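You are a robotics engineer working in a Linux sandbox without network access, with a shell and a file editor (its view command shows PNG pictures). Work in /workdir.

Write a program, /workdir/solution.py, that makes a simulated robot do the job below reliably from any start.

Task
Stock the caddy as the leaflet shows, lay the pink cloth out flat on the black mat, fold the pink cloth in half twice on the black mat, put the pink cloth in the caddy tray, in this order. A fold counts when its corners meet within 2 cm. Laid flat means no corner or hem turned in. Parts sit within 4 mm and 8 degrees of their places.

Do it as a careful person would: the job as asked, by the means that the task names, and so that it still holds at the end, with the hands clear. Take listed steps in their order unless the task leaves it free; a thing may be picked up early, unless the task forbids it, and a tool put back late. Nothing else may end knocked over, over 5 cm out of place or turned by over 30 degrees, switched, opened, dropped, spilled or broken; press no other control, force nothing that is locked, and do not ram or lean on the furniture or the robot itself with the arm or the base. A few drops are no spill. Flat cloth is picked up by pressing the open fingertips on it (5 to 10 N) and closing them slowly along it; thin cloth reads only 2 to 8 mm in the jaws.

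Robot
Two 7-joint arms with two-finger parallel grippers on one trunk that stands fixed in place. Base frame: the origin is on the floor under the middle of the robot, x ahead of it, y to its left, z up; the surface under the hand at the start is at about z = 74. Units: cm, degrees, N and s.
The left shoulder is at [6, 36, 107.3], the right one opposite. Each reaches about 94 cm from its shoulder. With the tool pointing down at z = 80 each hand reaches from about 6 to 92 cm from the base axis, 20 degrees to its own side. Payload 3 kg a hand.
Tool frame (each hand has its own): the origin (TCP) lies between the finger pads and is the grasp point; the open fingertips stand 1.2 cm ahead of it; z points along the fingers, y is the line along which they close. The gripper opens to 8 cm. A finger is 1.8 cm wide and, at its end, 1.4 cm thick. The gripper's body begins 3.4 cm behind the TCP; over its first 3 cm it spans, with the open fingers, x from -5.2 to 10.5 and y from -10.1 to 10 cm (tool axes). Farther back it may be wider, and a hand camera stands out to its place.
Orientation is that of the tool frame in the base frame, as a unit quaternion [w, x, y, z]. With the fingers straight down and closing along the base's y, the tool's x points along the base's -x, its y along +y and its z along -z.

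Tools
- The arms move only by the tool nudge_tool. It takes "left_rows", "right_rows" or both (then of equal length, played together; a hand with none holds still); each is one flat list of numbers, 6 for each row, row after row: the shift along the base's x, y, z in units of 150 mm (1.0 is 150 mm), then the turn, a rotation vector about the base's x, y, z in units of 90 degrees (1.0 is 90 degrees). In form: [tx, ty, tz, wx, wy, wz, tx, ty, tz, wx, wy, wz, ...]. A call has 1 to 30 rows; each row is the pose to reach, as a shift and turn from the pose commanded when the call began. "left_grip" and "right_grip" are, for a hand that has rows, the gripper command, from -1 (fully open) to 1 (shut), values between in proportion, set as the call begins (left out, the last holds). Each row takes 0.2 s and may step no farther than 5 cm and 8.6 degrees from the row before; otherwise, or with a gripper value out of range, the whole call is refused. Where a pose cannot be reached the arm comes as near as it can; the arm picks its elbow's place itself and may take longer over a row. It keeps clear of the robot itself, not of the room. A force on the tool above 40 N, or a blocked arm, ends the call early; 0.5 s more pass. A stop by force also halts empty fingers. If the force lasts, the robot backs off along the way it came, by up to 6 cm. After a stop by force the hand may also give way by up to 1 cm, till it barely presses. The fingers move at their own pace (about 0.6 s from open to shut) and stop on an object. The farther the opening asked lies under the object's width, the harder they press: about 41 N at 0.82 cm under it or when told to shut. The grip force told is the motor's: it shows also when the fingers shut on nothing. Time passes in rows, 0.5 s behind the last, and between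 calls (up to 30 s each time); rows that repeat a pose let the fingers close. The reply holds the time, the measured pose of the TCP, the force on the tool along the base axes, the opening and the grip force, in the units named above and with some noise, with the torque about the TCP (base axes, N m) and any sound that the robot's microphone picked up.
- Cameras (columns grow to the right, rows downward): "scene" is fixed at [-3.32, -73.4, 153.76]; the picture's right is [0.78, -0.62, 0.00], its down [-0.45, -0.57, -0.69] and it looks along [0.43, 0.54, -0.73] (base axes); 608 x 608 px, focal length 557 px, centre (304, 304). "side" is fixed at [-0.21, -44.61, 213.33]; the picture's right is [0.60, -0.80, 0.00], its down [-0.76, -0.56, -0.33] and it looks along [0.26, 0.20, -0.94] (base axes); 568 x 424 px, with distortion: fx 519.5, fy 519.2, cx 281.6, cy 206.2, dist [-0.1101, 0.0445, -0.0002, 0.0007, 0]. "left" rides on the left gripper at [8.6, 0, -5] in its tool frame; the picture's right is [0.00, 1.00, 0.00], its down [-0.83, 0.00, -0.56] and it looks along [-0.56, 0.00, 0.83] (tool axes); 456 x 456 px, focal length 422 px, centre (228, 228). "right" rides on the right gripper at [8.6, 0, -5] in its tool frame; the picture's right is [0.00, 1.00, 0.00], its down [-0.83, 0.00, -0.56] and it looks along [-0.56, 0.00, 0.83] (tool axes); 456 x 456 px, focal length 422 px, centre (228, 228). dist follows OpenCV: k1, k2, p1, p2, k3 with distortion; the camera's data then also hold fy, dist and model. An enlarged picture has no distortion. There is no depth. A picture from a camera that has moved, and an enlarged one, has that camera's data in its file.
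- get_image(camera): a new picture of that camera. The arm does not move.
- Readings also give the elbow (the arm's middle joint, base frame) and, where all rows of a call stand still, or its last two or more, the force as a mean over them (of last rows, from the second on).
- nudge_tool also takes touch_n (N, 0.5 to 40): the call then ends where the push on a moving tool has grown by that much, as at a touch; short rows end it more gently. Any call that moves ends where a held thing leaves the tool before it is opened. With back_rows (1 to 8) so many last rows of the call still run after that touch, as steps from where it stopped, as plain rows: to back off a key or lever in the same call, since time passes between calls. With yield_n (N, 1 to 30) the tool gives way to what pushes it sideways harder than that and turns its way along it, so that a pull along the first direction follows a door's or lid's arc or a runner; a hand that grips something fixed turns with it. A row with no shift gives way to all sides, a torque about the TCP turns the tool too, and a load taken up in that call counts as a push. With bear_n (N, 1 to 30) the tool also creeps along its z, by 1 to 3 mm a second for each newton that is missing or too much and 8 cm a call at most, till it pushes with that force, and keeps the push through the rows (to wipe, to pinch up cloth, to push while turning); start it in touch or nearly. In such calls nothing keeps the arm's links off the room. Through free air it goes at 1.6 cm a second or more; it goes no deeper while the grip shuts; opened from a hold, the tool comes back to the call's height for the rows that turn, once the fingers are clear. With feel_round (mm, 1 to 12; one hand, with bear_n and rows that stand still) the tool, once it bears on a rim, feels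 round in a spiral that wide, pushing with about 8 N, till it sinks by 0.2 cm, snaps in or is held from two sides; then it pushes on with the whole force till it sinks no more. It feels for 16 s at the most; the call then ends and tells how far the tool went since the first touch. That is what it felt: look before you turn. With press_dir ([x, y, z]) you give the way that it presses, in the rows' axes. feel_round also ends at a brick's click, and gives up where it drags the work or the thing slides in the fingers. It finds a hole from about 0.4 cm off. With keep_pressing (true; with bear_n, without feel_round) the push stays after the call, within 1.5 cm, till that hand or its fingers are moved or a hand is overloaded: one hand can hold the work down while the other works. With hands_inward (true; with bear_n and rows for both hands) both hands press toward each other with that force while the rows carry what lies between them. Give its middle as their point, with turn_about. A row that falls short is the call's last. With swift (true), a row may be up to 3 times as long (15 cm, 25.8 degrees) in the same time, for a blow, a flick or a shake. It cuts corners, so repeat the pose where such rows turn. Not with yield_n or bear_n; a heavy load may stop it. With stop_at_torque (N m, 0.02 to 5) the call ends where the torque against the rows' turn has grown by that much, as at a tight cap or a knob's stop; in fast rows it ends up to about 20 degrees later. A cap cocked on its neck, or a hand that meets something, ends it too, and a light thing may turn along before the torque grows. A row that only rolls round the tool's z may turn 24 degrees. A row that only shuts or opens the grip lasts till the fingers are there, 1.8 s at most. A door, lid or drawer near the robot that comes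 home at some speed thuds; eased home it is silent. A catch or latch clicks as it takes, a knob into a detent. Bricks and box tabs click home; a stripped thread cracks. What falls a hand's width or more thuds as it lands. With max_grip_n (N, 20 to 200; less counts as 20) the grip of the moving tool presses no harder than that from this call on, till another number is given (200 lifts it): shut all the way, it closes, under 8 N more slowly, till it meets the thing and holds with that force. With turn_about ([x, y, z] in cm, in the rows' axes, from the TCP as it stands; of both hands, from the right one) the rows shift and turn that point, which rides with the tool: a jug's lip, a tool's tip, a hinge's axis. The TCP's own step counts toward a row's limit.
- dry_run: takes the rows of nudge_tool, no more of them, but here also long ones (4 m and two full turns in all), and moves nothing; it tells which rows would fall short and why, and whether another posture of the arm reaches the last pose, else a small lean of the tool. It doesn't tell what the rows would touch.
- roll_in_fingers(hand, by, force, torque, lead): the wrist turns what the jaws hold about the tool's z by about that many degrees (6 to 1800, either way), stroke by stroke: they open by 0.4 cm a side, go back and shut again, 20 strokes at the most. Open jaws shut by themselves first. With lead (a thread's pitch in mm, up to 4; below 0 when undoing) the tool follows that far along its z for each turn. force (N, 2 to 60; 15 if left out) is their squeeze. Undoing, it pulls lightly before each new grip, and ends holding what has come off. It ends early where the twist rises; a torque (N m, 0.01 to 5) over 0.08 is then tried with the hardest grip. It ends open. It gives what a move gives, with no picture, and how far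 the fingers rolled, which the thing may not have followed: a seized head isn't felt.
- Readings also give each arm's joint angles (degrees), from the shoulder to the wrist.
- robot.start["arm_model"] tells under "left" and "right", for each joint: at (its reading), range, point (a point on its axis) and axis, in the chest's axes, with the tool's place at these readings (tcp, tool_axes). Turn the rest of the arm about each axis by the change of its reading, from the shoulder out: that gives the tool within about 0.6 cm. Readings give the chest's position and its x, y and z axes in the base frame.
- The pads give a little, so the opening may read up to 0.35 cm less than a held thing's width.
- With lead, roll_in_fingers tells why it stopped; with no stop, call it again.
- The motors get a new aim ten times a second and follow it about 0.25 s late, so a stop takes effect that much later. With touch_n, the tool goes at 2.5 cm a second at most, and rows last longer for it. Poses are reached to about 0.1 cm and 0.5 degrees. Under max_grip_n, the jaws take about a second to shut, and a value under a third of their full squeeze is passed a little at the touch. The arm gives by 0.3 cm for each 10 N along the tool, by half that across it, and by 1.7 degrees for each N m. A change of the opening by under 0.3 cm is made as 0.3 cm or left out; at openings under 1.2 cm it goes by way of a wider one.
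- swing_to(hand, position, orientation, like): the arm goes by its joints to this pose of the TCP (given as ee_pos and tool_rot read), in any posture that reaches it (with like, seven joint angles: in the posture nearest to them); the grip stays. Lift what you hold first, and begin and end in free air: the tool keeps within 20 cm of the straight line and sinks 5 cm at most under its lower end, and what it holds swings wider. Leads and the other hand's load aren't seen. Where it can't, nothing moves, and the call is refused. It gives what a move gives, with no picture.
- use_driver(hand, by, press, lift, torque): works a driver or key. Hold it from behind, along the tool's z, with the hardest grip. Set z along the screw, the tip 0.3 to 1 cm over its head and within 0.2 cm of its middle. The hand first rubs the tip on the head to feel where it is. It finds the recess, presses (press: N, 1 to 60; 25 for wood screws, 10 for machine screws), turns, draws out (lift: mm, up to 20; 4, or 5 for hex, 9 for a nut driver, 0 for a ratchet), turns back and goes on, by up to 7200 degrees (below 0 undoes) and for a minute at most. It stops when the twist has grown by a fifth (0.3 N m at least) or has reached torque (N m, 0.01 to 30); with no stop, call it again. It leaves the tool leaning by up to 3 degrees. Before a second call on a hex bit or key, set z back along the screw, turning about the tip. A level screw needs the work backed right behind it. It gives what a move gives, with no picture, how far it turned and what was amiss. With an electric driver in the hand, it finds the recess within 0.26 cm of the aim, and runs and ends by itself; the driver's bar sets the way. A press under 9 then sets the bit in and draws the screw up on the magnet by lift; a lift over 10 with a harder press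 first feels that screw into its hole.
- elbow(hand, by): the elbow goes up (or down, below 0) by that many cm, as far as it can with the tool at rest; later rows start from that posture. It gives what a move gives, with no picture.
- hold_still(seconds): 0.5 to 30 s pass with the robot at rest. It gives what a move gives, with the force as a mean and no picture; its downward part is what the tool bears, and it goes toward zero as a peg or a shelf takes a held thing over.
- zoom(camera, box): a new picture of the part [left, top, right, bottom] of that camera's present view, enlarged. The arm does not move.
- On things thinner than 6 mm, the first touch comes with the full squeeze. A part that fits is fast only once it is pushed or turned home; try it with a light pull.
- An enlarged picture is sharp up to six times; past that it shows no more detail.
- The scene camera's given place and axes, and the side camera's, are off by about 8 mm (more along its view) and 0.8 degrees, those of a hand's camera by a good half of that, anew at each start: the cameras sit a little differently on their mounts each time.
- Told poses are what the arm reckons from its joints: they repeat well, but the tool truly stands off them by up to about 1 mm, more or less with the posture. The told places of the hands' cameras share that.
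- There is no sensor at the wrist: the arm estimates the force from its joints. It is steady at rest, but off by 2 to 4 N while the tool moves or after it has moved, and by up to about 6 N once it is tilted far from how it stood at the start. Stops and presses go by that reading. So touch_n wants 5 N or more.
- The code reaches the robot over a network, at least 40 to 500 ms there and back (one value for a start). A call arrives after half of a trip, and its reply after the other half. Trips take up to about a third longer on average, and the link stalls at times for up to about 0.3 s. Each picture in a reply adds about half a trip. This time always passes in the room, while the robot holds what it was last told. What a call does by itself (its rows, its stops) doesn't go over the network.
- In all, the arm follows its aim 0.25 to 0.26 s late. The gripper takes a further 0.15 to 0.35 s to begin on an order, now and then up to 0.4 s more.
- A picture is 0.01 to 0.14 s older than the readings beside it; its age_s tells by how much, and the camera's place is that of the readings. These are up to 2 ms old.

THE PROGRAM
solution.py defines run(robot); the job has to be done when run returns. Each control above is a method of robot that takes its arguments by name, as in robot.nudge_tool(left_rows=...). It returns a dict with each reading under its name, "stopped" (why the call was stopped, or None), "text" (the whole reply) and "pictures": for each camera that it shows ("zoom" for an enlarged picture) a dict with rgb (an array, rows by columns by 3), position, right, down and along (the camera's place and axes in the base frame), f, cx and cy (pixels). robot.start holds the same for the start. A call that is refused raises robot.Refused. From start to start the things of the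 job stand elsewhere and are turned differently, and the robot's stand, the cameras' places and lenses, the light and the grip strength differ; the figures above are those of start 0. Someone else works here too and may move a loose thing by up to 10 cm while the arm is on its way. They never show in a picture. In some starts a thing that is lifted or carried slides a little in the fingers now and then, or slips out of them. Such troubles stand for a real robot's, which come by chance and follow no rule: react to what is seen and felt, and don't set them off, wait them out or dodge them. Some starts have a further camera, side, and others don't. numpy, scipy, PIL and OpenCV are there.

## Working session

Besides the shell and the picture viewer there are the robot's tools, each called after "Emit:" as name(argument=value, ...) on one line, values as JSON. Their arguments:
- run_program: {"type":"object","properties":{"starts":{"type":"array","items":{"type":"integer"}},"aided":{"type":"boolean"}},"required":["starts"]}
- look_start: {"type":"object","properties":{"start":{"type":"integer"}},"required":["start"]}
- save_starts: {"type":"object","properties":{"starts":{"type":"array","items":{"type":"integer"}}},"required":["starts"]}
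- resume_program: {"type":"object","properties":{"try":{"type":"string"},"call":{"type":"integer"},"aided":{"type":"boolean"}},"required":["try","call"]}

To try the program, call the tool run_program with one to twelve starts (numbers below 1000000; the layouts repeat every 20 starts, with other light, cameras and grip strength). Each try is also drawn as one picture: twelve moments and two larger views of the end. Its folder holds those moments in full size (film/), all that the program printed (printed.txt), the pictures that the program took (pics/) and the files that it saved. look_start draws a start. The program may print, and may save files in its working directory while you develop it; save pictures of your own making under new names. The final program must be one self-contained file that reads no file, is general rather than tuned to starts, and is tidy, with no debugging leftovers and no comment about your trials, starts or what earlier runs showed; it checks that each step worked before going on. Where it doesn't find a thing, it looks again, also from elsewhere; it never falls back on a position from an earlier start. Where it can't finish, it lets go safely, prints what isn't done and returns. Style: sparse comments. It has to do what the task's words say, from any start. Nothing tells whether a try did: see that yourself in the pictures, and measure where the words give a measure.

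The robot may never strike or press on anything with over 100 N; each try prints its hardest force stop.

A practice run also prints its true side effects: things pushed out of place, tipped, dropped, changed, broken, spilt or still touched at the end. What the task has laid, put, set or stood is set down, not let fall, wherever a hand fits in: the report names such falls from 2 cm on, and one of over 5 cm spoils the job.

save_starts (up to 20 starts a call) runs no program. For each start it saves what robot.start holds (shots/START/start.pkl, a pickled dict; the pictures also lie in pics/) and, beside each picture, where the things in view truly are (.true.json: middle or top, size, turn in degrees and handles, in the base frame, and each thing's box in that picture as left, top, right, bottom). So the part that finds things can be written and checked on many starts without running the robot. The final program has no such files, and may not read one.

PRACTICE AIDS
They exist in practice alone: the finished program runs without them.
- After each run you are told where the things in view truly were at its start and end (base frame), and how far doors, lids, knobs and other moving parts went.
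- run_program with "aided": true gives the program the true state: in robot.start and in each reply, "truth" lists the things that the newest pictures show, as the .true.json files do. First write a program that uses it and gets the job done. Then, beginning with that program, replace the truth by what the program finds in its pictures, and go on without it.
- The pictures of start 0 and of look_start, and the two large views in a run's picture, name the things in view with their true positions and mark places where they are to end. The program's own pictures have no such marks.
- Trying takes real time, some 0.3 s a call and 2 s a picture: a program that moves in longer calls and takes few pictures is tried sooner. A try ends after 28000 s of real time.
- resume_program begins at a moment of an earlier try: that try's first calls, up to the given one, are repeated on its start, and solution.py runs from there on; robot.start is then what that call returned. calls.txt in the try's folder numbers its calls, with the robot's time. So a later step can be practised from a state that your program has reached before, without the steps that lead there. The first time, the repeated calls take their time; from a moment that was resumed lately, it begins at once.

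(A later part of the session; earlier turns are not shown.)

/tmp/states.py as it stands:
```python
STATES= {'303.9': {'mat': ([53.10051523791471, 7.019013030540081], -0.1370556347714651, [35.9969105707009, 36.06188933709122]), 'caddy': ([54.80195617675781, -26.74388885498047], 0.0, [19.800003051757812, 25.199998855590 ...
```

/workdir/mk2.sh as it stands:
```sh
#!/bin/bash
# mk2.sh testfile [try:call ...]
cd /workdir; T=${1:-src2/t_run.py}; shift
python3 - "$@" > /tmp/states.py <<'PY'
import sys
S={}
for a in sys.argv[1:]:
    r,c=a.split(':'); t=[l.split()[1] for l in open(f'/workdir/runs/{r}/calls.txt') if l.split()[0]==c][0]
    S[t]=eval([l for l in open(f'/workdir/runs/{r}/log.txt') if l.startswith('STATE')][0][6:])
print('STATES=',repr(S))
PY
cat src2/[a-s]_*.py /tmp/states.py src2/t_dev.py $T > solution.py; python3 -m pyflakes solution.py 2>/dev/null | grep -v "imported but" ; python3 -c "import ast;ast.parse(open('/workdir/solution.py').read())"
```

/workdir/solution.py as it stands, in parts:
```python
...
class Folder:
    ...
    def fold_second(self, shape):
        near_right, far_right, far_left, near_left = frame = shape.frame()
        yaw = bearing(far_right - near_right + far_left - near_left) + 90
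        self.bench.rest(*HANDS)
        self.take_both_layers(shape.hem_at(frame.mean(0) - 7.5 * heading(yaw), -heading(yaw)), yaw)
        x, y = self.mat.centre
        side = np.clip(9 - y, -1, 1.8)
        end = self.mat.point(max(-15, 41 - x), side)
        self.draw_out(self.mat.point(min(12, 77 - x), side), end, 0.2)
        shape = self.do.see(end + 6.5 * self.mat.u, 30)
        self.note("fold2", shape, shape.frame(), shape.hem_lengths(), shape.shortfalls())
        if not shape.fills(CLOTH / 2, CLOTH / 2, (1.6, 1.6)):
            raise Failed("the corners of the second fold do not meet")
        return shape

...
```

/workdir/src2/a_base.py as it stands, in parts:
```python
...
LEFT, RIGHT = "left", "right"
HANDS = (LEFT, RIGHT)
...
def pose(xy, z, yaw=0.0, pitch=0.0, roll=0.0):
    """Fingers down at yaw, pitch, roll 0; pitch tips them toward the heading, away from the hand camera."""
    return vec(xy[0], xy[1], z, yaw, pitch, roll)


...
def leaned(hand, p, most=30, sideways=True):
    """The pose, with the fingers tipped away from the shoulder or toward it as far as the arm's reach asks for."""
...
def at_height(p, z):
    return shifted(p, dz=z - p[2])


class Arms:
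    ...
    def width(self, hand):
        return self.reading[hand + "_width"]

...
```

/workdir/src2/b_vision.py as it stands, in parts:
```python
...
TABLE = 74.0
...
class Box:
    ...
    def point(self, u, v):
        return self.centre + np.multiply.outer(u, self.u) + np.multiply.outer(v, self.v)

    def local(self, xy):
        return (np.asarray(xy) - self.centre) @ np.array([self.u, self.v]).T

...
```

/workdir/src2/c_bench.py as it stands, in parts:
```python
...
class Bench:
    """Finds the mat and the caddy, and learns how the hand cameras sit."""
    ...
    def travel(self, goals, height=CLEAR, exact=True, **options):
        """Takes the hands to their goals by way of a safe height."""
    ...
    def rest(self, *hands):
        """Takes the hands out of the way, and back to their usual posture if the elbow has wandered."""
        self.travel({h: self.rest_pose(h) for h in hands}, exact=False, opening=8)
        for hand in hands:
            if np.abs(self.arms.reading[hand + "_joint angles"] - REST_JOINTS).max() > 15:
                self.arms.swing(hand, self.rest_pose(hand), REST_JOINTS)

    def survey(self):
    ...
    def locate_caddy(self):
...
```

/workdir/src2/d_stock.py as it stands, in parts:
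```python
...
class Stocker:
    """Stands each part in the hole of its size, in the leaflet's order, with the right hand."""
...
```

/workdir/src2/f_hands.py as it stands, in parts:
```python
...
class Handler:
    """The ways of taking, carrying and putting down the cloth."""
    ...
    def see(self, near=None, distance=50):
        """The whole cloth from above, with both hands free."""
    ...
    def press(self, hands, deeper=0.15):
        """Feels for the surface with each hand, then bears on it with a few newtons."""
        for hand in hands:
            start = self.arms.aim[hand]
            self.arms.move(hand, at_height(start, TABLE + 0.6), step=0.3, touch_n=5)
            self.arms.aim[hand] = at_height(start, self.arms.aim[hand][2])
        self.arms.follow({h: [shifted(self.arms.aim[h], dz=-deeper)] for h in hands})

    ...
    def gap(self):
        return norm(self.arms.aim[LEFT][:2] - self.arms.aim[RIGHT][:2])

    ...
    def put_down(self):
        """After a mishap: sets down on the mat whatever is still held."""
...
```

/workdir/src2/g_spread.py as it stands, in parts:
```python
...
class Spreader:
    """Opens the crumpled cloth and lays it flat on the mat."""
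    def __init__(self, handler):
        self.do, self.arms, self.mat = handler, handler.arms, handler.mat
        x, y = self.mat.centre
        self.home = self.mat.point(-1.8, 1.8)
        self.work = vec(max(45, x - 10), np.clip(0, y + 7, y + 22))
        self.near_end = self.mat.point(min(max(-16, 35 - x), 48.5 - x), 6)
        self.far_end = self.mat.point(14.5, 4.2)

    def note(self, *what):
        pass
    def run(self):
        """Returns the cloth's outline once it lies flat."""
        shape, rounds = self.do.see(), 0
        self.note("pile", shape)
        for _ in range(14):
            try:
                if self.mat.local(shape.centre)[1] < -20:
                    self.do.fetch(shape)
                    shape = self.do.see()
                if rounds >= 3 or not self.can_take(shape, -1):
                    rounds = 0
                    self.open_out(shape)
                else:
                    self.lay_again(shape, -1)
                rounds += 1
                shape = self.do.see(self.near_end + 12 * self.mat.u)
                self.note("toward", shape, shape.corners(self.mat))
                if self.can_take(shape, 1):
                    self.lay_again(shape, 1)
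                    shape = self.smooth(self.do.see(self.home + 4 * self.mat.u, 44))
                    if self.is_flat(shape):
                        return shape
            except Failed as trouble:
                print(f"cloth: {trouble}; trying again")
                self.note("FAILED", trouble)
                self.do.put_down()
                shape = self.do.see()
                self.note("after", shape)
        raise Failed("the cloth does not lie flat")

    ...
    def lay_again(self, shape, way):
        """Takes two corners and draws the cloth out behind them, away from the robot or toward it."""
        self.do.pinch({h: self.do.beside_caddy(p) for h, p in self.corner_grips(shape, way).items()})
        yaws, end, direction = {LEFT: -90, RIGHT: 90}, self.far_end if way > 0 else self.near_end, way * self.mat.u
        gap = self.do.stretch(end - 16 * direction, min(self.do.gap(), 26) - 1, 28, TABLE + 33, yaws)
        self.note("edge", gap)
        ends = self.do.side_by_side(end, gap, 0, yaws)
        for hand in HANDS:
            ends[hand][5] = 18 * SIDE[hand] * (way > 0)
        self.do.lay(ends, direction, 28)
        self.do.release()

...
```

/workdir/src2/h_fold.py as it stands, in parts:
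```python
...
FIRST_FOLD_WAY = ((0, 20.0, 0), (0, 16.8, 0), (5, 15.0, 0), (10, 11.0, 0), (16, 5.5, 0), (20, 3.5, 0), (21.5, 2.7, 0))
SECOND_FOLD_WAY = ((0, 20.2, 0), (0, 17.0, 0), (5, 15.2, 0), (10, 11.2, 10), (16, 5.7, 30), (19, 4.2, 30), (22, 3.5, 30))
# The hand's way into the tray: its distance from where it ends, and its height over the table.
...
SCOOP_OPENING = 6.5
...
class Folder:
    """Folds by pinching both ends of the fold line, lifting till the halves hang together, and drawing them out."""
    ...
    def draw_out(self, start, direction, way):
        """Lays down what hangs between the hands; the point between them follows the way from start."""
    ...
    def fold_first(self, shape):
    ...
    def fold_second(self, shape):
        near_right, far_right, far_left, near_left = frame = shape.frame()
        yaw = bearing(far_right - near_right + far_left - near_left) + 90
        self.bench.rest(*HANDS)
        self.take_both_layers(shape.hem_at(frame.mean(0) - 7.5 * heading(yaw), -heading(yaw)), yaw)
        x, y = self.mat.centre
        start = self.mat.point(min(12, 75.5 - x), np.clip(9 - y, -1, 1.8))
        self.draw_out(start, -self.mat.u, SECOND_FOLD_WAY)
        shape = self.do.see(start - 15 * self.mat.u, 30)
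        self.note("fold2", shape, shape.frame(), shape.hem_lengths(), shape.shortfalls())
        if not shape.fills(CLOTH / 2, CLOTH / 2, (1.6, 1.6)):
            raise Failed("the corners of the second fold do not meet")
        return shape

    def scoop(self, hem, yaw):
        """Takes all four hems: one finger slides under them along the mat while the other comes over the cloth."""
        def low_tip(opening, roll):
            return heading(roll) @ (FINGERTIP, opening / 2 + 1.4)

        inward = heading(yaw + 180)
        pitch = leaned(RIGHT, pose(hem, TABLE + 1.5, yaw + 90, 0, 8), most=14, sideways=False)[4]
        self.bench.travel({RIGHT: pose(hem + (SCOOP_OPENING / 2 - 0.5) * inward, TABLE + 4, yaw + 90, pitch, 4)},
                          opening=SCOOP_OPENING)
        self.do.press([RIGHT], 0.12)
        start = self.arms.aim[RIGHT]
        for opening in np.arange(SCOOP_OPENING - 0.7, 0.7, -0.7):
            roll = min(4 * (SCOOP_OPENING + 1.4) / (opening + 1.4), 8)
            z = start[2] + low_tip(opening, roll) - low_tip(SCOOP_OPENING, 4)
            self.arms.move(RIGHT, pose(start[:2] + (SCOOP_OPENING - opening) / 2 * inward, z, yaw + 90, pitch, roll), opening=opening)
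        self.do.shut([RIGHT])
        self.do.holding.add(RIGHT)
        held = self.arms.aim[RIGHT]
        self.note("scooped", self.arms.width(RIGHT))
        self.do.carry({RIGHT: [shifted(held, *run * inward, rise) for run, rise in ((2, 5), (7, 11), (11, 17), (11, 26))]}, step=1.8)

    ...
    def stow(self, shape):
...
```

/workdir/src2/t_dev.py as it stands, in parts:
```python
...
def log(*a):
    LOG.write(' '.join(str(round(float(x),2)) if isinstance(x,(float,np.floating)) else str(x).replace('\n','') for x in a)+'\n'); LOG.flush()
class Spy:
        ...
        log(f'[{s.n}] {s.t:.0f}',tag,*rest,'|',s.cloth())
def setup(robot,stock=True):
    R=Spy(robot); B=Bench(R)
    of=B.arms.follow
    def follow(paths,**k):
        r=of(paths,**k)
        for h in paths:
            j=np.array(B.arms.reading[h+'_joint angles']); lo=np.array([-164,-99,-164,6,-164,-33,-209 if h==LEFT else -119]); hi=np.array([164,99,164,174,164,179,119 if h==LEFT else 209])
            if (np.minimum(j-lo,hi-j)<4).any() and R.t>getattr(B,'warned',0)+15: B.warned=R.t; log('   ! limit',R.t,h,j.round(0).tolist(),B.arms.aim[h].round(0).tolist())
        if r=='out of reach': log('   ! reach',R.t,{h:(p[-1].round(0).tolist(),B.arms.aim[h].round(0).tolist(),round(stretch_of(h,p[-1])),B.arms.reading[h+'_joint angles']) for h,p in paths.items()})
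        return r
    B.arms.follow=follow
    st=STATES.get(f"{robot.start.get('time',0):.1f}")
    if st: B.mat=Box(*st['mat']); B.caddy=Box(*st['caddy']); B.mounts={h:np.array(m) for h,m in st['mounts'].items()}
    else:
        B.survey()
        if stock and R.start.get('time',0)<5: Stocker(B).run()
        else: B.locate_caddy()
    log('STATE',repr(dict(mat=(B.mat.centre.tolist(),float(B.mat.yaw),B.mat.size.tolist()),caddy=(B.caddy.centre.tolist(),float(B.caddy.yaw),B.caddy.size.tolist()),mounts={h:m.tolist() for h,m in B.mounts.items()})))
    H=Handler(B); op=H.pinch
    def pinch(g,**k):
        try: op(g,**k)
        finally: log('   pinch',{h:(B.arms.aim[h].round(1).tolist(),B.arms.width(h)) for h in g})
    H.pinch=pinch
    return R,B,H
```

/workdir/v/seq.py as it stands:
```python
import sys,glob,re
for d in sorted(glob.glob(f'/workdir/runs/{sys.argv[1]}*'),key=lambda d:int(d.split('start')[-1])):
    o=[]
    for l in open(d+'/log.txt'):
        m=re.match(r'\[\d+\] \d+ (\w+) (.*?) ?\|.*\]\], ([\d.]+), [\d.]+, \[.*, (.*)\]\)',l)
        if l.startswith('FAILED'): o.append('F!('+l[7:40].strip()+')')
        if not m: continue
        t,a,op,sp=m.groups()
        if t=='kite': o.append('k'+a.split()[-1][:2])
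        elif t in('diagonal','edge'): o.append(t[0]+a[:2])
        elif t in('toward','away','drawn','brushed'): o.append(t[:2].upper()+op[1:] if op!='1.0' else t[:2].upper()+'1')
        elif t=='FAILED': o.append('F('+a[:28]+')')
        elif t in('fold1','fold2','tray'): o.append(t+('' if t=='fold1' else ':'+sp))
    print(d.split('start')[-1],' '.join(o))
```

```bash
cd /workdir && python3 - <<'E'
p='src2/h_fold.py'; s=open(p).read()
s=s.replace("(10, 11.2, 10), (16, 5.7, 30), (19, 4.2, 30), (22, 3.5, 30))","(10, 11.2, 10), (16, 5.7, 30), (19, 4.2, 30))")
s=s.replace('''        self.draw_out(start, -self.mat.u, SECOND_FOLD_WAY)
        shape = self.do.see(start - 15 * self.mat.u, 30)
''','''        run = self.mat.local(start)[0] - max(-15, 39 - x)
        self.draw_out(start, -self.mat.u, SECOND_FOLD_WAY + ((run, 3.5, 30),))
        shape = self.do.see(start - (run - 6.5) * self.mat.u, 30)
''')
s=s.replace('''        pitch = leaned(RIGHT, pose(hem, TABLE + 1.5, yaw + 90, 0, 8), most=14, sideways=False)[4]
        self.bench.travel({RIGHT: pose(hem + (SCOOP_OPENING / 2 - 0.5) * inward, TABLE + 4, yaw + 90, pitch, 4)},
                          opening=SCOOP_OPENING)
        self.do.press([RIGHT], 0.12)
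        start = self.arms.aim[RIGHT]
''','''        start = leaned(RIGHT, pose(hem + (SCOOP_OPENING / 2 - 0.5) * inward, TABLE + 1.5, yaw + 90, 0, 4), 10, False)
        self.bench.travel({RIGHT: at_height(start, TABLE + 4)}, opening=SCOOP_OPENING)
        self.do.press([RIGHT], 0.12)
        start = self.arms.aim[RIGHT]
''')
s=s.replace("z, yaw + 90, pitch, roll), opening=opening)","z, *start[3:5], roll), opening=opening)")
s=s.replace("min(12, 75.5 - x)","min(12, 77 - x)")
open(p,'w').write(s)
p='src2/g_spread.py'; s=open(p).read()
s=s.replace('''        for _ in range(14):
            try:
''','''        for attempt in range(14):
            self.pull = 5 if attempt < 3 else 10
            try:
''')
s=s.replace("min(self.do.gap(), 26) - 1, 28, TABLE + 33, yaws)","min(self.do.gap(), 26) - 1, 28, TABLE + 33, yaws, self.pull)")
s=s.replace('''        self.far_end = self.mat.point(14.5, 4.2)
''','''        self.far_end = self.mat.point(14.5, 4.2)
        self.pull = 5
''')
open(p,'w').write(s)
E
cat > src2/i_run.py <<'E'


# ---------------------------------------------------------------- the job

def put_cloth_away(handler, done):
    """Lays the cloth flat, folds and stows it; a fold that misses is opened out and made anew."""
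    spreader = Spreader(handler)
    folder = Folder(handler, spreader.home)
    for attempts_left in range(4, -1, -1):
        del done[1:]
        shape = spreader.run()
        done.append("flat")
        try:
            shape = folder.fold_second(folder.fold_first(shape))
            done.append("folded")
            folder.stow(shape)
            done.append("stowed")
            return
        except Failed as trouble:
            if not attempts_left:
                raise
            print(f"cloth: {trouble}; starting over")
            handler.put_down()


def run(robot):
    steps = ("stock the caddy", "lay the cloth flat on the mat", "fold the cloth twice", "put the cloth in the tray")
    bench, handler, done = Bench(robot), None, []
    try:
        bench.survey()
        handler = Handler(bench)
        Stocker(bench).run()
        done.append("stocked")
        put_cloth_away(handler, done)
    except (Failed, robot.Refused) as trouble:
        print(f"stopping: {trouble}")
        if handler:
            handler.put_down()
    bench.rest(*HANDS)
    print("not done: " + "; ".join(steps[len(done):]) if len(done) < len(steps) else "the job is done")
E
cat > src2/t_run.py <<'E'
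VARS=[{}]
real_run=run
def run(robot):
    R=Spy(robot)
    Spreader.note=Folder.note=staticmethod(R.note)
    import builtins
    def pr(*a): log('FAILED' if 'starting over' in a[0] or 'stopping' in a[0] else 'PRINT',*a,f'@{R.t:.0f}')
    globals()['print']=pr
    oi=Bench.__init__
    def init(B,r): oi(B,r); watch(B,R)
    Bench.__init__=init
    osr=Stocker.run
    def srun(S):
        B=S.bench
        if STOCK: osr(S)
        else: B.locate_caddy()
        state(B); log('STOCKED',R.t,[(R.T[n]['centre'],R.T[n]['tilt']) for n in ('spray bottle','glue stick','oil dropper','tube of nozzle needles','cleaning caddy') if n in R.T])
    Stocker.run=srun
    ofi=Folder.__init__
    def finit(F,*a):
        ofi(F,*a); k=int(abs(F.bench.mounts[LEFT][3])*1000)%len(VARS); F.P.update(VARS[k]); log('VAR',k,VARS[k])
    Folder.__init__=finit
    op=Handler.pinch
    def pinch(H,g,**k):
        try: op(H,g,**k)
        finally: log('   pinch',{h:(H.arms.aim[h].round(1).tolist(),H.arms.width(h)) for h in g})
    Handler.pinch=pinch
    real_run(R); log('END',R.t)
STOCK=True
E
python3 - <<'E'
p='/workdir/src2/t_dev.py'; s=open(p).read()
s=s.replace('''def setup(robot,stock=True):
    R=Spy(robot); B=Bench(R)
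    of=B.arms.follow''','''def state(B):
    log('STATE',repr(dict(mat=(B.mat.centre.tolist(),float(B.mat.yaw),B.mat.size.tolist()),caddy=(B.caddy.centre.tolist(),float(B.caddy.yaw),B.caddy.size.tolist()),mounts={h:m.tolist() for h,m in B.mounts.items()})))
def watch(B,R):
    of=B.arms.follow''')
s=s.replace('''    B.arms.follow=follow
''','''    B.arms.follow=follow
def setup(robot,stock=True):
    R=Spy(robot); B=Bench(R); watch(B,R)
''')
i=s.index("    log('STATE'",s.index('def setup')); j=s.index('\n',i)
s=s[:i]+'    state(B)'+s[j:]
open(p,'w').write(s)
E
./mk2.sh; sed -n '/def fold_second/,$p' src2/h_fold.py
```

```text
    def fold_second(self, shape):
        near_right, far_right, far_left, near_left = frame = shape.frame()
        yaw = bearing(far_right - near_right + far_left - near_left) + 90
        self.bench.rest(*HANDS)
        self.take_both_layers(shape.hem_at(frame.mean(0) - 7.5 * heading(yaw), -heading(yaw)), yaw)
        x, y = self.mat.centre
        start = self.mat.point(min(12, 77 - x), np.clip(9 - y, -1, 1.8))
        run = self.mat.local(start)[0] - max(-15, 39 - x)
        self.draw_out(start, -self.mat.u, SECOND_FOLD_WAY + ((run, 3.5, 30),))
        shape = self.do.see(start - (run - 6.5) * self.mat.u, 30)
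        self.note("fold2", shape, shape.frame(), shape.hem_lengths(), shape.shortfalls())
        if not shape.fills(CLOTH / 2, CLOTH / 2, (1.6, 1.6)):
            raise Failed("the corners of the second fold do not meet")
        return shape

    def scoop(self, hem, yaw):
        """Takes all four hems: one finger slides under them along the mat while the other comes over the cloth."""
        def low_tip(opening, roll):
            return heading(roll) @ (FINGERTIP, opening / 2 + 1.4)

        inward = heading(yaw + 180)
        start = leaned(RIGHT, pose(hem + (SCOOP_OPENING / 2 - 0.5) * inward, TABLE + 1.5, yaw + 90, 0, 4), 10, False)
        self.bench.travel({RIGHT: at_height(start, TABLE + 4)}, opening=SCOOP_OPENING)
        self.do.press([RIGHT], 0.12)
        start = self.arms.aim[RIGHT]
        for opening in np.arange(SCOOP_OPENING - 0.7, 0.7, -0.7):
            roll = min(4 * (SCOOP_OPENING + 1.4) / (opening + 1.4), 8)
            z = start[2] + low_tip(opening, roll) - low_tip(SCOOP_OPENING, 4)
            self.arms.move(RIGHT, pose(start[:2] + (SCOOP_OPENING - opening) / 2 * inward, z, *start[3:5], roll), opening=opening)
        self.do.shut([RIGHT])
        self.do.holding.add(RIGHT)
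        held = self.arms.aim[RIGHT]
        self.note("scooped", self.arms.width(RIGHT))
        self.do.carry({RIGHT: [shifted(held, *run * inward, rise) for run, rise in ((2, 5), (7, 11), (11, 17), (11, 26))]}, step=1.8)

    def hangs_folded(self):
        """Had a layer been missed, the cloth would have come open and still reach the mat."""
        under = self.arms.aim[RIGHT][:2]
        self.bench.travel({LEFT: pose(under + 26 * self.mat.v, TABLE + 20, self.mat.yaw - 90, 20)}, opening=8)
        view = self.bench.view(LEFT)
        pink = view.sample(pink_mask(view), Plan(under, 6, 0.2).xy, CLOTH_LEVEL).mean()
        self.note("hang", view, pink)
        self.bench.rest(LEFT)
        return pink < 0.03

    def pat(self, above):
        """Presses down the pleat that the fingers have left."""
        self.bench.travel({RIGHT: above}, height=above[2] + 2, opening=0)
        self.do.press([RIGHT], 0.11)
        self.arms.wait(0.5)
        self.arms.move(RIGHT, above)

    def stow(self, shape):
        self.bench.locate_caddy()
        tray, box = self.bench.tray(), Box.around(shape.outline)
        self.scoop(shape.hem_at(box.point(box.size[0] / 2, self.P['side']), box.u), box.yaw)
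        if not self.hangs_folded():
            raise Failed("the cloth came open as it was lifted")
        end = tray.point(3.0, self.P['side'] - 0.5)
        way = [pose(end - run * heading(tray.yaw + self.P['slant']), TABLE + z, tray.yaw + 90) for run, z in STOW_WAY]
        self.do.carry({RIGHT: [at_height(self.arms.aim[RIGHT], TABLE + 31), at_height(way[0], TABLE + 31), way[0]]}, step=2.0)
        self.do.carry({RIGHT: way}, step=1.5)
        self.do.release(opening=3)
        self.do.last_seen = tray.centre
        self.note("laid", self.bench.look(RIGHT, tray.centre, TABLE, 32))
        for across in (4.5, 0):
            self.pat(pose(tray.point(3.5, across), TABLE + 6, tray.yaw + 90))
        shape = Shape(self.bench.look(RIGHT, tray.centre, TABLE, 32), TABLE + 1.2)
        if shape.area < 15:
            raise Failed("the cloth is not in the tray")
        self.note("tray", shape, shape.frame(), shape.hem_lengths(), tray.local(shape.frame()))
        if not 0.2 < shape.area / CLOTH ** 2 < 0.27 or np.abs(tray.local(shape.outline)).max() > tray.size[0] / 2 + 0.6:
            raise Failed("the cloth does not lie folded in the tray")
```

```bash
cd /workdir && sed -i 's/TABLE + 31/TABLE + 33/g' src2/h_fold.py && ./mk2.sh
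```

```text
(no output)
```

Emit:
run_program(starts=[100,101,102,103,105,106,107,111,112,113,114,118], aided=true)

```text
start 100: the program ran to its end; ended at 468 s after 236 calls; force stops 0; side effects: none; picture: runs/097_start100/film.png
truly, at the start (base frame, cm): spray bottle middle [41.8, -59.6, 79.7], turned 163.0 degrees; glue stick middle [34.1, -53.5, 78.6], turned 84.0 degrees; oil dropper middle [36.2, -37.7, 78.4], turned -85.0 degrees; tube of nozzle needles middle [34.7, -31.7, 78.3], turned -90.0 degrees; pink cloth middle [56.8, 28.4, 76.0], its own corners [[45.3, 24.0, 74.1], [56.9, 26.7, 74.1], [64.9, 39.3, 74.1], [56.2, 21.8, 74.1]], 25% lying open; black mat top [48.2, -8.0, 74.3], turned -90.0 degrees; caddy tray top [49.7, -44.5, 74.7], turned -90.0 degrees; cleaning caddy middle [49.7, -41.8, 75.6], turned -90.0 degrees
truly, at the end (base frame, cm): spray bottle middle [56.7, -32.0, 80.4], turned 163.0 degrees; glue stick middle [51.2, -32.0, 79.3], turned 82.0 degrees; oil dropper middle [46.6, -32.0, 79.1], turned -85.0 degrees; tube of nozzle needles middle [42.4, -32.0, 79.0], turned -90.0 degrees; pink cloth middle [49.3, -44.2, 75.1], its own corners [[57.9, -38.9, 74.8], [56.6, -38.5, 74.8], [57.4, -38.9, 76.0], [57.8, -39.4, 75.8]], 26% lying open; black mat top [48.2, -8.0, 74.3], turned -90.0 degrees; caddy tray top [49.7, -44.5, 74.7], turned -90.0 degrees; cleaning caddy middle [49.7, -41.8, 75.6], turned -90.0 degrees

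start 101: the program ran to its end; ended at 2567 s after 1070 calls; force stops 3, the hardest at 40 N; side effects: none; picture: runs/097_start101/film.png
truly, at the start (base frame, cm): spray bottle middle [42.7, -55.5, 79.7], turned 18.0 degrees; glue stick middle [39.0, -36.9, 78.6], turned -156.0 degrees; oil dropper middle [43.9, -47.3, 78.4], turned -82.0 degrees; tube of nozzle needles middle [41.3, -31.5, 78.3], turned -119.0 degrees; pink cloth middle [59.4, 19.9, 75.9], its own corners [[48.9, 15.7, 74.1], [59.9, 17.3, 74.1], [67.9, 30.9, 74.1], [60.0, 13.3, 74.1]], 22% lying open; black mat top [58.2, -8.0, 74.3], turned -90.0 degrees; caddy tray top [59.7, -44.5, 74.7], turned -90.0 degrees; cleaning caddy middle [59.7, -41.8, 75.6], turned -90.0 degrees
truly, at the end (base frame, cm): spray bottle middle [66.7, -32.0, 80.4], turned 17.0 degrees; glue stick middle [61.3, -32.1, 79.3], turned -171.0 degrees; oil dropper middle [56.7, -32.1, 79.1], turned -83.0 degrees; tube of nozzle needles middle [52.3, -32.0, 79.0], turned -119.0 degrees; pink cloth middle [55.9, -10.3, 75.1], its own corners [[43.2, -3.2, 74.4], [68.5, -3.5, 74.7], [67.6, -3.4, 75.9], [44.3, -3.0, 74.8]], 43% lying open; black mat top [58.2, -8.0, 74.3], turned -90.0 degrees; caddy tray top [59.7, -44.5, 74.7], turned -90.0 degrees; cleaning caddy middle [59.7, -41.8, 75.6], turned -90.0 degrees

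start 102: the program ran to its end; ended at 2377 s after 1041 calls; force stops 0; side effects: none; picture: runs/097_start102/film.png
truly, at the start (base frame, cm): spray bottle middle [43.7, -34.7, 79.7], turned -29.0 degrees; glue stick middle [48.9, -42.6, 78.6], turned -119.0 degrees; oil dropper middle [48.1, -23.4, 78.4], turned -109.0 degrees; tube of nozzle needles middle [48.7, -19.3, 78.3], turned -123.0 degrees; pink cloth middle [69.0, 41.4, 76.0], its own corners [[58.5, 37.6, 74.1], [68.9, 40.3, 74.1], [74.7, 50.8, 74.1], [71.0, 33.1, 74.3]], 20% lying open; black mat top [63.2, 7.0, 74.3], turned -90.0 degrees; caddy tray top [64.7, -29.5, 74.7], turned -90.0 degrees; cleaning caddy middle [64.7, -26.8, 75.6], turned -90.0 degrees
truly, at the end (base frame, cm): spray bottle middle [71.6, -17.0, 80.4], turned -29.0 degrees; glue stick middle [66.2, -16.9, 79.3], turned -119.0 degrees; oil dropper middle [61.6, -17.1, 79.1], turned -154.0 degrees; tube of nozzle needles middle [57.2, -17.0, 79.0], turned -122.0 degrees; pink cloth middle [57.0, 9.2, 74.8], its own corners [[63.4, 16.0, 74.4], [63.9, 16.2, 75.1], [64.8, 15.7, 75.2], [64.6, 15.5, 74.4]], 26% lying open; black mat top [63.2, 7.0, 74.3], turned -90.0 degrees; caddy tray top [64.7, -29.5, 74.7], turned -90.0 degrees

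start 103: the program ran to its end; ended at 1149 s after 549 calls; force stops 1, the hardest at 40 N; side effects: none; picture: runs/097_start103/film.png
truly, at the start (base frame, cm): spray bottle middle [52.5, -43.5, 79.7], turned -147.0 degrees; glue stick middle [48.6, -15.5, 78.6], turned 16.0 degrees; oil dropper middle [53.5, -19.9, 78.4], turned -100.0 degrees; tube of nozzle needles middle [57.2, -13.7, 78.3], turned -99.0 degrees; pink cloth middle [67.2, 41.3, 76.0], its own corners [[57.6, 41.5, 74.4], [68.0, 41.2, 74.1], [75.9, 51.1, 74.2], [61.8, 36.9, 74.1]], 21% lying open; black mat top [68.2, 12.0, 74.3], turned -90.0 degrees; caddy tray top [69.7, -24.5, 74.7], turned -90.0 degrees; cleaning caddy middle [69.7, -21.8, 75.6], turned -90.0 degrees; leaflet middle [99.3, -5.6, 87.3], turned -92.0 degrees
truly, at the end (base frame, cm): spray bottle middle [76.7, -12.1, 80.4], turned -147.0 degrees; glue stick middle [71.4, -12.0, 79.3], turned 13.0 degrees; oil dropper middle [66.7, -12.0, 79.1], turned -100.0 degrees; tube of nozzle needles middle [62.2, -12.0, 79.0], turned -99.0 degrees; pink cloth middle [70.3, -25.8, 75.3], its own corners [[78.1, -19.7, 76.2], [77.4, -21.3, 75.0], [79.0, -20.7, 74.8], [76.6, -20.3, 74.8]], 26% lying open; black mat top [68.2, 12.0, 74.3], turned -90.0 degrees; caddy tray top [69.7, -24.5, 74.7], turned -90.0 degrees

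start 105: the program ran to its end; ended at 1078 s after 428 calls; force stops 4, the hardest at 40 N; side effects: none; picture: runs/097_start105/film.png
truly, at the start (base frame, cm): spray bottle middle [42.3, -40.8, 79.7], turned -155.0 degrees; glue stick middle [36.9, -26.8, 78.6], turned 97.0 degrees; oil dropper middle [34.4, -11.1, 78.4], turned -117.0 degrees; tube of nozzle needles middle [40.9, -14.7, 78.3], turned -114.0 degrees; pink cloth middle [55.7, 44.9, 76.2], its own corners [[45.7, 39.8, 74.1], [56.1, 42.7, 74.1], [61.4, 56.4, 74.1], [56.1, 37.4, 74.1]], 20% lying open; black mat top [53.2, 17.0, 74.3], turned -90.0 degrees; caddy tray top [54.7, -19.5, 74.7], turned -90.0 degrees; cleaning caddy middle [54.7, -16.8, 75.6], turned -90.0 degrees; leaflet middle [87.1, 12.9, 87.3], turned -94.0 degrees
truly, at the end (base frame, cm): spray bottle middle [61.6, -6.9, 80.4], turned -155.0 degrees; glue stick middle [56.4, -7.0, 79.3], turned 98.0 degrees; oil dropper middle [51.8, -6.9, 79.1], turned -118.0 degrees; tube of nozzle needles middle [47.3, -7.0, 79.0], turned -114.0 degrees; pink cloth middle [55.1, -18.5, 75.2], its own corners [[63.6, -13.7, 74.8], [61.3, -13.7, 74.9], [62.4, -12.9, 76.2], [63.7, -13.5, 76.0]], 26% lying open; black mat top [53.2, 17.0, 74.3], turned -90.0 degrees

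start 106: the program ran to its end; ended at 473 s after 230 calls; force stops 2, the hardest at 40 N; side effects: none; picture: runs/097_start106/film.png
truly, at the start (base frame, cm): spray bottle middle [46.5, -42.9, 79.7], turned 93.0 degrees; glue stick middle [41.1, -42.9, 78.6], turned 26.0 degrees; oil dropper middle [44.0, -52.7, 78.4], turned -79.0 degrees; tube of nozzle needles middle [39.2, -36.5, 78.3], turned -99.0 degrees; pink cloth middle [64.7, 13.4, 76.0], its own corners [[52.3, 13.3, 74.3], [62.7, 14.1, 74.1], [76.5, 22.4, 74.3], [61.3, 7.2, 74.9]], 20% lying open; black mat top [58.2, -13.0, 74.3], turned -90.0 degrees; caddy tray top [59.7, -49.5, 74.7], turned -90.0 degrees; cleaning caddy middle [59.7, -46.8, 75.6], turned -90.0 degrees; leaflet middle [87.9, -27.6, 87.3], turned -90.0 degrees
truly, at the end (base frame, cm): spray bottle middle [66.7, -37.0, 80.4], turned 93.0 degrees; glue stick middle [61.3, -37.0, 79.3], turned 27.0 degrees; oil dropper middle [56.7, -37.0, 79.1], turned -79.0 degrees; tube of nozzle needles middle [52.2, -37.0, 79.0], turned -99.0 degrees; pink cloth middle [59.5, -49.1, 75.3], its own corners [[68.4, -44.8, 74.8], [66.0, -43.0, 74.8], [68.4, -44.3, 75.1], [68.4, -44.6, 74.9]], 27% lying open; black mat top [58.2, -13.0, 74.3], turned -90.0 degrees; caddy tray top [59.7, -49.5, 74.7], turned -90.0 degrees; cleaning caddy middle [59.7, -46.8, 75.6], turned -90.0 degrees

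start 107: the program ran to its end; ended at 564 s after 280 calls; force stops 0; side effects: none; picture: runs/097_start107/film.png
truly, at the start (base frame, cm): spray bottle middle [34.4, -26.8, 79.7], turned -9.0 degrees; glue stick middle [31.8, -38.9, 78.6], turned 83.0 degrees; oil dropper middle [36.5, -38.6, 78.4], turned -107.0 degrees; tube of nozzle needles middle [32.3, -21.9, 78.3], turned -80.0 degrees; pink cloth middle [48.8, 38.3, 75.7], its own corners [[38.3, 36.5, 74.1], [47.2, 38.8, 74.1], [59.4, 48.2, 74.6], [45.0, 32.3, 74.2]], 21% lying open; black mat top [48.2, 2.0, 74.3], turned -90.0 degrees; caddy tray top [49.7, -34.5, 74.7], turned -90.0 degrees; cleaning caddy middle [49.7, -31.8, 75.6], turned -90.0 degrees; leaflet middle [81.4, -14.5, 87.3], turned -95.0 degrees
truly, at the end (base frame, cm): spray bottle middle [56.6, -22.1, 80.4], turned 6.0 degrees; glue stick middle [51.3, -22.0, 79.3], turned 83.0 degrees; oil dropper middle [46.7, -22.0, 79.1], turned -107.0 degrees; tube of nozzle needles middle [42.3, -22.0, 79.0], turned -80.0 degrees; pink cloth middle [50.0, -34.4, 75.1], its own corners [[57.3, -28.3, 75.2], [58.0, -28.3, 75.0], [57.8, -28.6, 76.0], [54.6, -29.7, 74.8]], 27% lying open; black mat top [48.2, 2.0, 74.3], turned -90.0 degrees; caddy tray top [49.7, -34.5, 74.7], turned -90.0 degrees; cleaning caddy middle [49.7, -31.8, 75.6], turned -90.0 degrees

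start 111: the program ran to its end; ended at 1178 s after 538 calls; force stops 0; side effects: none; picture: runs/097_start111/film.png
truly, at the start (base frame, cm): spray bottle middle [47.2, -54.5, 79.7], turned 123.0 degrees; glue stick middle [40.1, -34.3, 78.6], turned 67.0 degrees; oil dropper middle [36.5, -39.6, 78.4], turned -80.0 degrees; tube of nozzle needles middle [33.7, -28.3, 78.3], turned -66.0 degrees; pink cloth middle [59.3, 31.3, 76.0], its own corners [[51.3, 24.6, 74.1], [60.2, 30.2, 74.1], [62.4, 41.1, 74.4], [62.1, 25.2, 74.1]], 19% lying open; black mat top [53.2, -3.0, 74.3], turned -90.0 degrees; caddy tray top [54.7, -39.5, 74.7], turned -90.0 degrees; cleaning caddy middle [54.7, -36.8, 75.6], turned -90.0 degrees; leaflet middle [89.4, -23.9, 87.3], turned -79.0 degrees
truly, at the end (base frame, cm): spray bottle middle [61.6, -27.0, 80.4], turned 122.0 degrees; glue stick middle [56.2, -26.9, 79.3], turned 66.0 degrees; oil dropper middle [51.7, -27.0, 79.1], turned -81.0 degrees; tube of nozzle needles middle [47.3, -26.9, 79.0], turned -66.0 degrees; pink cloth middle [54.7, -39.8, 75.2], its own corners [[60.8, -33.7, 76.5], [63.2, -35.4, 75.1], [63.4, -34.8, 74.8], [60.6, -35.4, 74.8]], 26% lying open; black mat top [53.2, -3.0, 74.3], turned -90.0 degrees; caddy tray top [54.7, -39.5, 74.7], turned -90.0 degrees; cleaning caddy middle [54.7, -36.8, 75.6], turned -90.0 degrees

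start 112: the program ran to its end; ended at 465 s after 228 calls; force stops 0; side effects: none; picture: runs/097_start112/film.png
truly, at the start (base frame, cm): spray bottle middle [38.2, -64.5, 79.7], turned 146.0 degrees; glue stick middle [40.2, -55.0, 78.6], turned -172.0 degrees; oil dropper middle [35.8, -53.4, 78.4], turned -114.0 degrees; tube of nozzle needles middle [36.5, -49.0, 78.3], turned -74.0 degrees; pink cloth middle [60.9, 9.3, 76.1], its own corners [[51.3, 3.4, 74.1], [61.1, 7.6, 74.1], [67.9, 20.8, 74.1], [62.4, 3.5, 74.1]], 21% lying open; black mat top [53.2, -23.0, 74.3], turned -90.0 degrees; caddy tray top [54.7, -59.5, 74.7], turned -90.0 degrees; cleaning caddy middle [54.7, -56.8, 75.6], turned -90.0 degrees
truly, at the end (base frame, cm): spray bottle middle [61.6, -47.1, 80.4], turned 146.0 degrees; glue stick middle [56.3, -47.1, 79.3], turned -172.0 degrees; oil dropper middle [51.6, -47.1, 79.1], turned -64.0 degrees; tube of nozzle needles middle [47.2, -47.1, 79.0], turned -74.0 degrees; pink cloth middle [55.5, -59.3, 75.1], its own corners [[63.2, -53.1, 74.8], [62.1, -52.6, 74.8], [63.4, -53.8, 76.3], [63.5, -53.5, 75.2]], 26% lying open; black mat top [53.2, -23.0, 74.3], turned -90.0 degrees; caddy tray top [54.7, -59.5, 74.7], turned -90.0 degrees; cleaning caddy middle [54.7, -56.8, 75.6], turned -90.0 degrees

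start 113: the program ran to its end; ended at 542 s after 253 calls; force stops 1, the hardest at 40 N; side effects: none; picture: runs/097_start113/film.png
truly, at the start (base frame, cm): spray bottle middle [44.6, -65.2, 79.7], turned 99.0 degrees; glue stick middle [38.2, -45.1, 78.6], turned -99.0 degrees; oil dropper middle [37.7, -54.0, 78.4], turned -73.0 degrees; tube of nozzle needles middle [37.0, -39.6, 78.3], turned -63.0 degrees; pink cloth middle [55.7, 14.3, 76.0], its own corners [[43.8, 9.2, 74.1], [55.5, 14.1, 74.1], [62.5, 25.5, 74.1], [55.2, 8.0, 74.1]], 26% lying open; black mat top [53.2, -13.0, 74.3], turned -90.0 degrees; caddy tray top [54.7, -49.5, 74.7], turned -90.0 degrees; cleaning caddy middle [54.7, -46.8, 75.6], turned -90.0 degrees
truly, at the end (base frame, cm): spray bottle middle [61.7, -36.9, 80.4], turned 98.0 degrees; glue stick middle [56.3, -37.0, 79.3], turned -85.0 degrees; oil dropper middle [51.7, -37.0, 79.1], turned -74.0 degrees; tube of nozzle needles middle [47.2, -37.0, 79.0], turned -64.0 degrees; pink cloth middle [54.9, -48.9, 75.1], its own corners [[62.9, -43.5, 75.3], [63.5, -43.9, 75.4], [63.5, -44.1, 74.8], [61.5, -43.1, 74.9]], 26% lying open; black mat top [53.2, -13.0, 74.3], turned -90.0 degrees; caddy tray top [54.7, -49.5, 74.7], turned -90.0 degrees; cleaning caddy middle [54.7, -46.8, 75.6], turned -90.0 degrees

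start 114: the program ran to its end; ended at 2056 s after 939 calls; force stops 2, the hardest at 40 N; side effects: none; picture: runs/097_start114/film.png
truly, at the start (base frame, cm): spray bottle middle [46.0, -56.9, 79.7], turned 147.0 degrees; glue stick middle [51.5, -30.4, 78.6], turned -95.0 degrees; oil dropper middle [48.3, -36.9, 78.4], turned -120.0 degrees; tube of nozzle needles middle [52.0, -35.7, 78.3], turned -94.0 degrees; pink cloth middle [69.0, 18.8, 75.9], its own corners [[57.8, 15.3, 74.1], [68.0, 19.2, 74.1], [77.3, 29.7, 74.2], [70.7, 10.1, 74.1]], 27% lying open; black mat top [63.2, -8.0, 74.3], turned -90.0 degrees; caddy tray top [64.7, -44.5, 74.7], turned -90.0 degrees; cleaning caddy middle [64.7, -41.8, 75.6], turned -90.0 degrees
truly, at the end (base frame, cm): spray bottle middle [71.7, -32.0, 80.4], turned 147.0 degrees; glue stick middle [66.3, -32.1, 79.3], turned -65.0 degrees; oil dropper middle [61.7, -32.1, 79.1], turned -120.0 degrees; tube of nozzle needles middle [57.2, -32.0, 79.0], turned -95.0 degrees; pink cloth middle [61.1, -12.8, 74.9], its own corners [[73.5, -5.8, 74.4], [71.8, -7.0, 75.4], [49.1, -5.9, 74.5], [49.2, -5.6, 74.4]], 44% lying open; black mat top [63.2, -8.0, 74.3], turned -90.0 degrees; caddy tray top [64.7, -44.5, 74.7], turned -90.0 degrees; cleaning caddy middle [64.7, -41.8, 75.6], turned -90.0 degrees

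start 118: the program ran to its end; ended at 892 s after 406 calls; force stops 0; side effects: none; picture: runs/097_start118/film.png
truly, at the start (base frame, cm): spray bottle middle [48.9, -60.4, 79.7], turned -49.0 degrees; glue stick middle [44.5, -31.7, 78.6], turned 13.0 degrees; oil dropper middle [49.1, -30.9, 78.4], turned -88.0 degrees; tube of nozzle needles middle [44.0, -26.9, 78.3], turned -82.0 degrees; pink cloth middle [72.9, 22.7, 75.9], its own corners [[62.1, 22.3, 74.1], [71.5, 23.8, 74.1], [84.8, 30.8, 75.4], [69.7, 15.6, 74.1]], 24% lying open; black mat top [63.2, -3.0, 74.3], turned -90.0 degrees; caddy tray top [64.7, -39.5, 74.7], turned -90.0 degrees; cleaning caddy middle [64.7, -36.8, 75.6], turned -90.0 degrees
truly, at the end (base frame, cm): spray bottle middle [71.7, -27.0, 80.4], turned -49.0 degrees; glue stick middle [66.4, -27.0, 79.3], turned 43.0 degrees; oil dropper middle [61.8, -27.0, 79.1], turned -88.0 degrees; tube of nozzle needles middle [57.3, -27.1, 79.0], turned -82.0 degrees; pink cloth middle [64.4, -39.6, 75.1], its own corners [[71.1, -33.1, 74.8], [72.4, -33.7, 74.8], [72.2, -33.4, 74.9], [71.8, -33.5, 76.2]], 27% lying open; black mat top [63.2, -3.0, 74.3], turned -90.0 degrees; caddy tray top [64.7, -39.5, 74.7], turned -90.0 degrees; cleaning caddy middle [64.7, -36.8, 75.6], turned -90.0 degrees
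```

```bash
cd /workdir && sed -i "s/elif t in('fold1','fold2','tray')/elif t in('fold1','fold2','laid','tray')/" v/seq.py && python3 v/seq.py 097; grep -h -E "PRINT (spray|glue|oil|tube)|feel" runs/097*/log.txt | cut -c1-150
```

```text
100 k37 d37 e22 TO.81 e25 AW.88 DR1 fold1 fold2:1.6 laid:2.0 tray:1.8
101 k30 k34 d37 e19 TO.66 e24 AW.78 F(the fingers did not get hold) k23 k35 d37 e23 TO.89 e27 AW.85 DR1 fold1 F!(cloth: out of reach; starting ove) k30 k29 k33 d35 e21 TO.63 e23 TO.62 e22 TO.54 k33 d35 e22 TO.79 e25 AW.85 DR.98 fold1 F!(cloth: out of reach; starting ove) k35 d37 e19 TO.67 e20 AW.83 DR.9 e26 TO.87 e26 AW.87 DR1 fold1 F!(cloth: out of reach; starting ove) F(the fingers did not get hold) k27 k34 d37 e21 TO.45 k33 d37 e22 TO.89 e25 AW.88 DR.99 e28 TO.9 e28 AW.9 DR1 fold1 F!(cloth: out of reach; starting ove) k28 k36 d37 e22 TO.85 e25 AW.85 DR.96 fold1 F!(stopping: the fingers did not get)
102 k25 k30 k28 k35 d37 e22 TO.85 e26 AW.94 DR.98 BR.98 fold1 F!(cloth: out of reach; starting ove) k14 k27 k35 d37 e22 TO.75 e22 AW.82 DR.93 e28 TO.86 e24 AW.91 DR.98 fold1 F!(cloth: out of reach; starting ove) k28 k35 d37 e23 TO.93 e26 AW.88 DR.99 fold1 F!(cloth: out of reach; starting ove) k29 k31 d32 e21 TO.64 e25 TO.74 F(the fingers did not get hold) k22 k34 d34 e19 TO.76 e26 AW.87 DR.98 fold1 F!(cloth: out of reach; starting ove) k16 k15 k15 k16 F(two opposite corners were no) k26 k27 k28 k28 F(two opposite corners were no) k27 k28 k36 d37 e22 TO.87 e26 AW.89 DR.99 fold1 F!(stopping: out of reach @2358)
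103 k35 d37 e28 TO.57 k36 d37 e23 TO.81 e24 AW.9 DR.99 fold1 fold2:1.6 F!(cloth: the hand did not get to it) F(the fingers did not get hold) k28 k26 k26 k29 F(two opposite corners were no) k29 k27 k36 d37 e21 TO.82 e26 TO.82 e28 AW.96 DR.99 fold1 fold2:2.0 laid:2.5 tray:2.4
105 k36 d37 e21 TO.43 k34 d37 e22 TO.8 e25 AW.86 DR.99 fold1 F!(cloth: the fingers did not get ho) k38 d37 e21 TO.72 e24 AW.79 e25 TO.86 e26 AW.89 DR1 fold1 fold2:2.1 laid:2.2 tray:2.6
106 k38 d37 e22 TO.89 e25 AW.92 DR1 fold1 fold2:2.8 laid:2.8 tray:3.0
107 k37 d37 e22 TO.9 e25 AW.89 DR.98 fold1 fold2:3.6 laid:3.8 tray:3.7
111 k24 k34 d33 e28 TO.73 e26 AW.89 DR1 fold1 F!(cloth: the fingers did not get ho) k37 d37 e25 TO.74 e25 AW.87 DR.98 BR.98 fold1 F!(cloth: out of reach; starting ove) k35 d37 F(the cloth slipped out of the) k26 k37 d37 e26 TO.93 e26 AW.89 DR.98 BR.98 fold1 fold2:3.0 laid:2.5 tray:3.3
112 k32 d37 e21 TO.77 e25 AW.84 DR.99 fold1 fold2:1.6 laid:2.8 tray:2.3
113 k36 d37 e24 TO.86 e20 AW.91 DR.99 fold1 fold2:1.3 laid:2.1 tray:2.2
114 k26 k36 d37 e25 TO.84 e26 AW.87 DR1 fold1 F!(cloth: out of reach; starting ove) k26 k28 k30 k29 F(two opposite corners were no) k32 d33 e22 TO.77 e26 AW.91 DR.97 fold1 F!(cloth: out of reach; starting ove) k27 k25 k27 k34 d37 e22 TO.46 k33 d37 e20 TO.76 e24 AW.89 DR.98 fold1 F!(cloth: out of reach; starting ove) k37 d37 e21 TO.91 e26 AW.89 DR.99 fold1 F!(cloth: out of reach; starting ove) k27 k31 d35 e19 TO.46 k34 d37 e21 TO.7 e24 AW.85 DR.96 e28 TO.87 e26 AW.92 DR.99 fold1 F!(stopping: the fingers did not get)
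118 k38 d37 F(the fingers did not get hold) k20 k25 k27 k32 d32 e17 TO.75 e21 AW.77 e23 TO.73 e22 AW.89 DR.95 e28 TO.87 e25 AW.88 DR.99 BR1 fold1 fold2:1.8 laid:2.2 tray:1.6
   feel  [52.44, -36.95, 81.76]
PRINT glue stick: it has been moved; trying again @67
PRINT glue stick: it was not found standing; trying again @96
PRINT glue stick: it was not found standing; trying again @123
```

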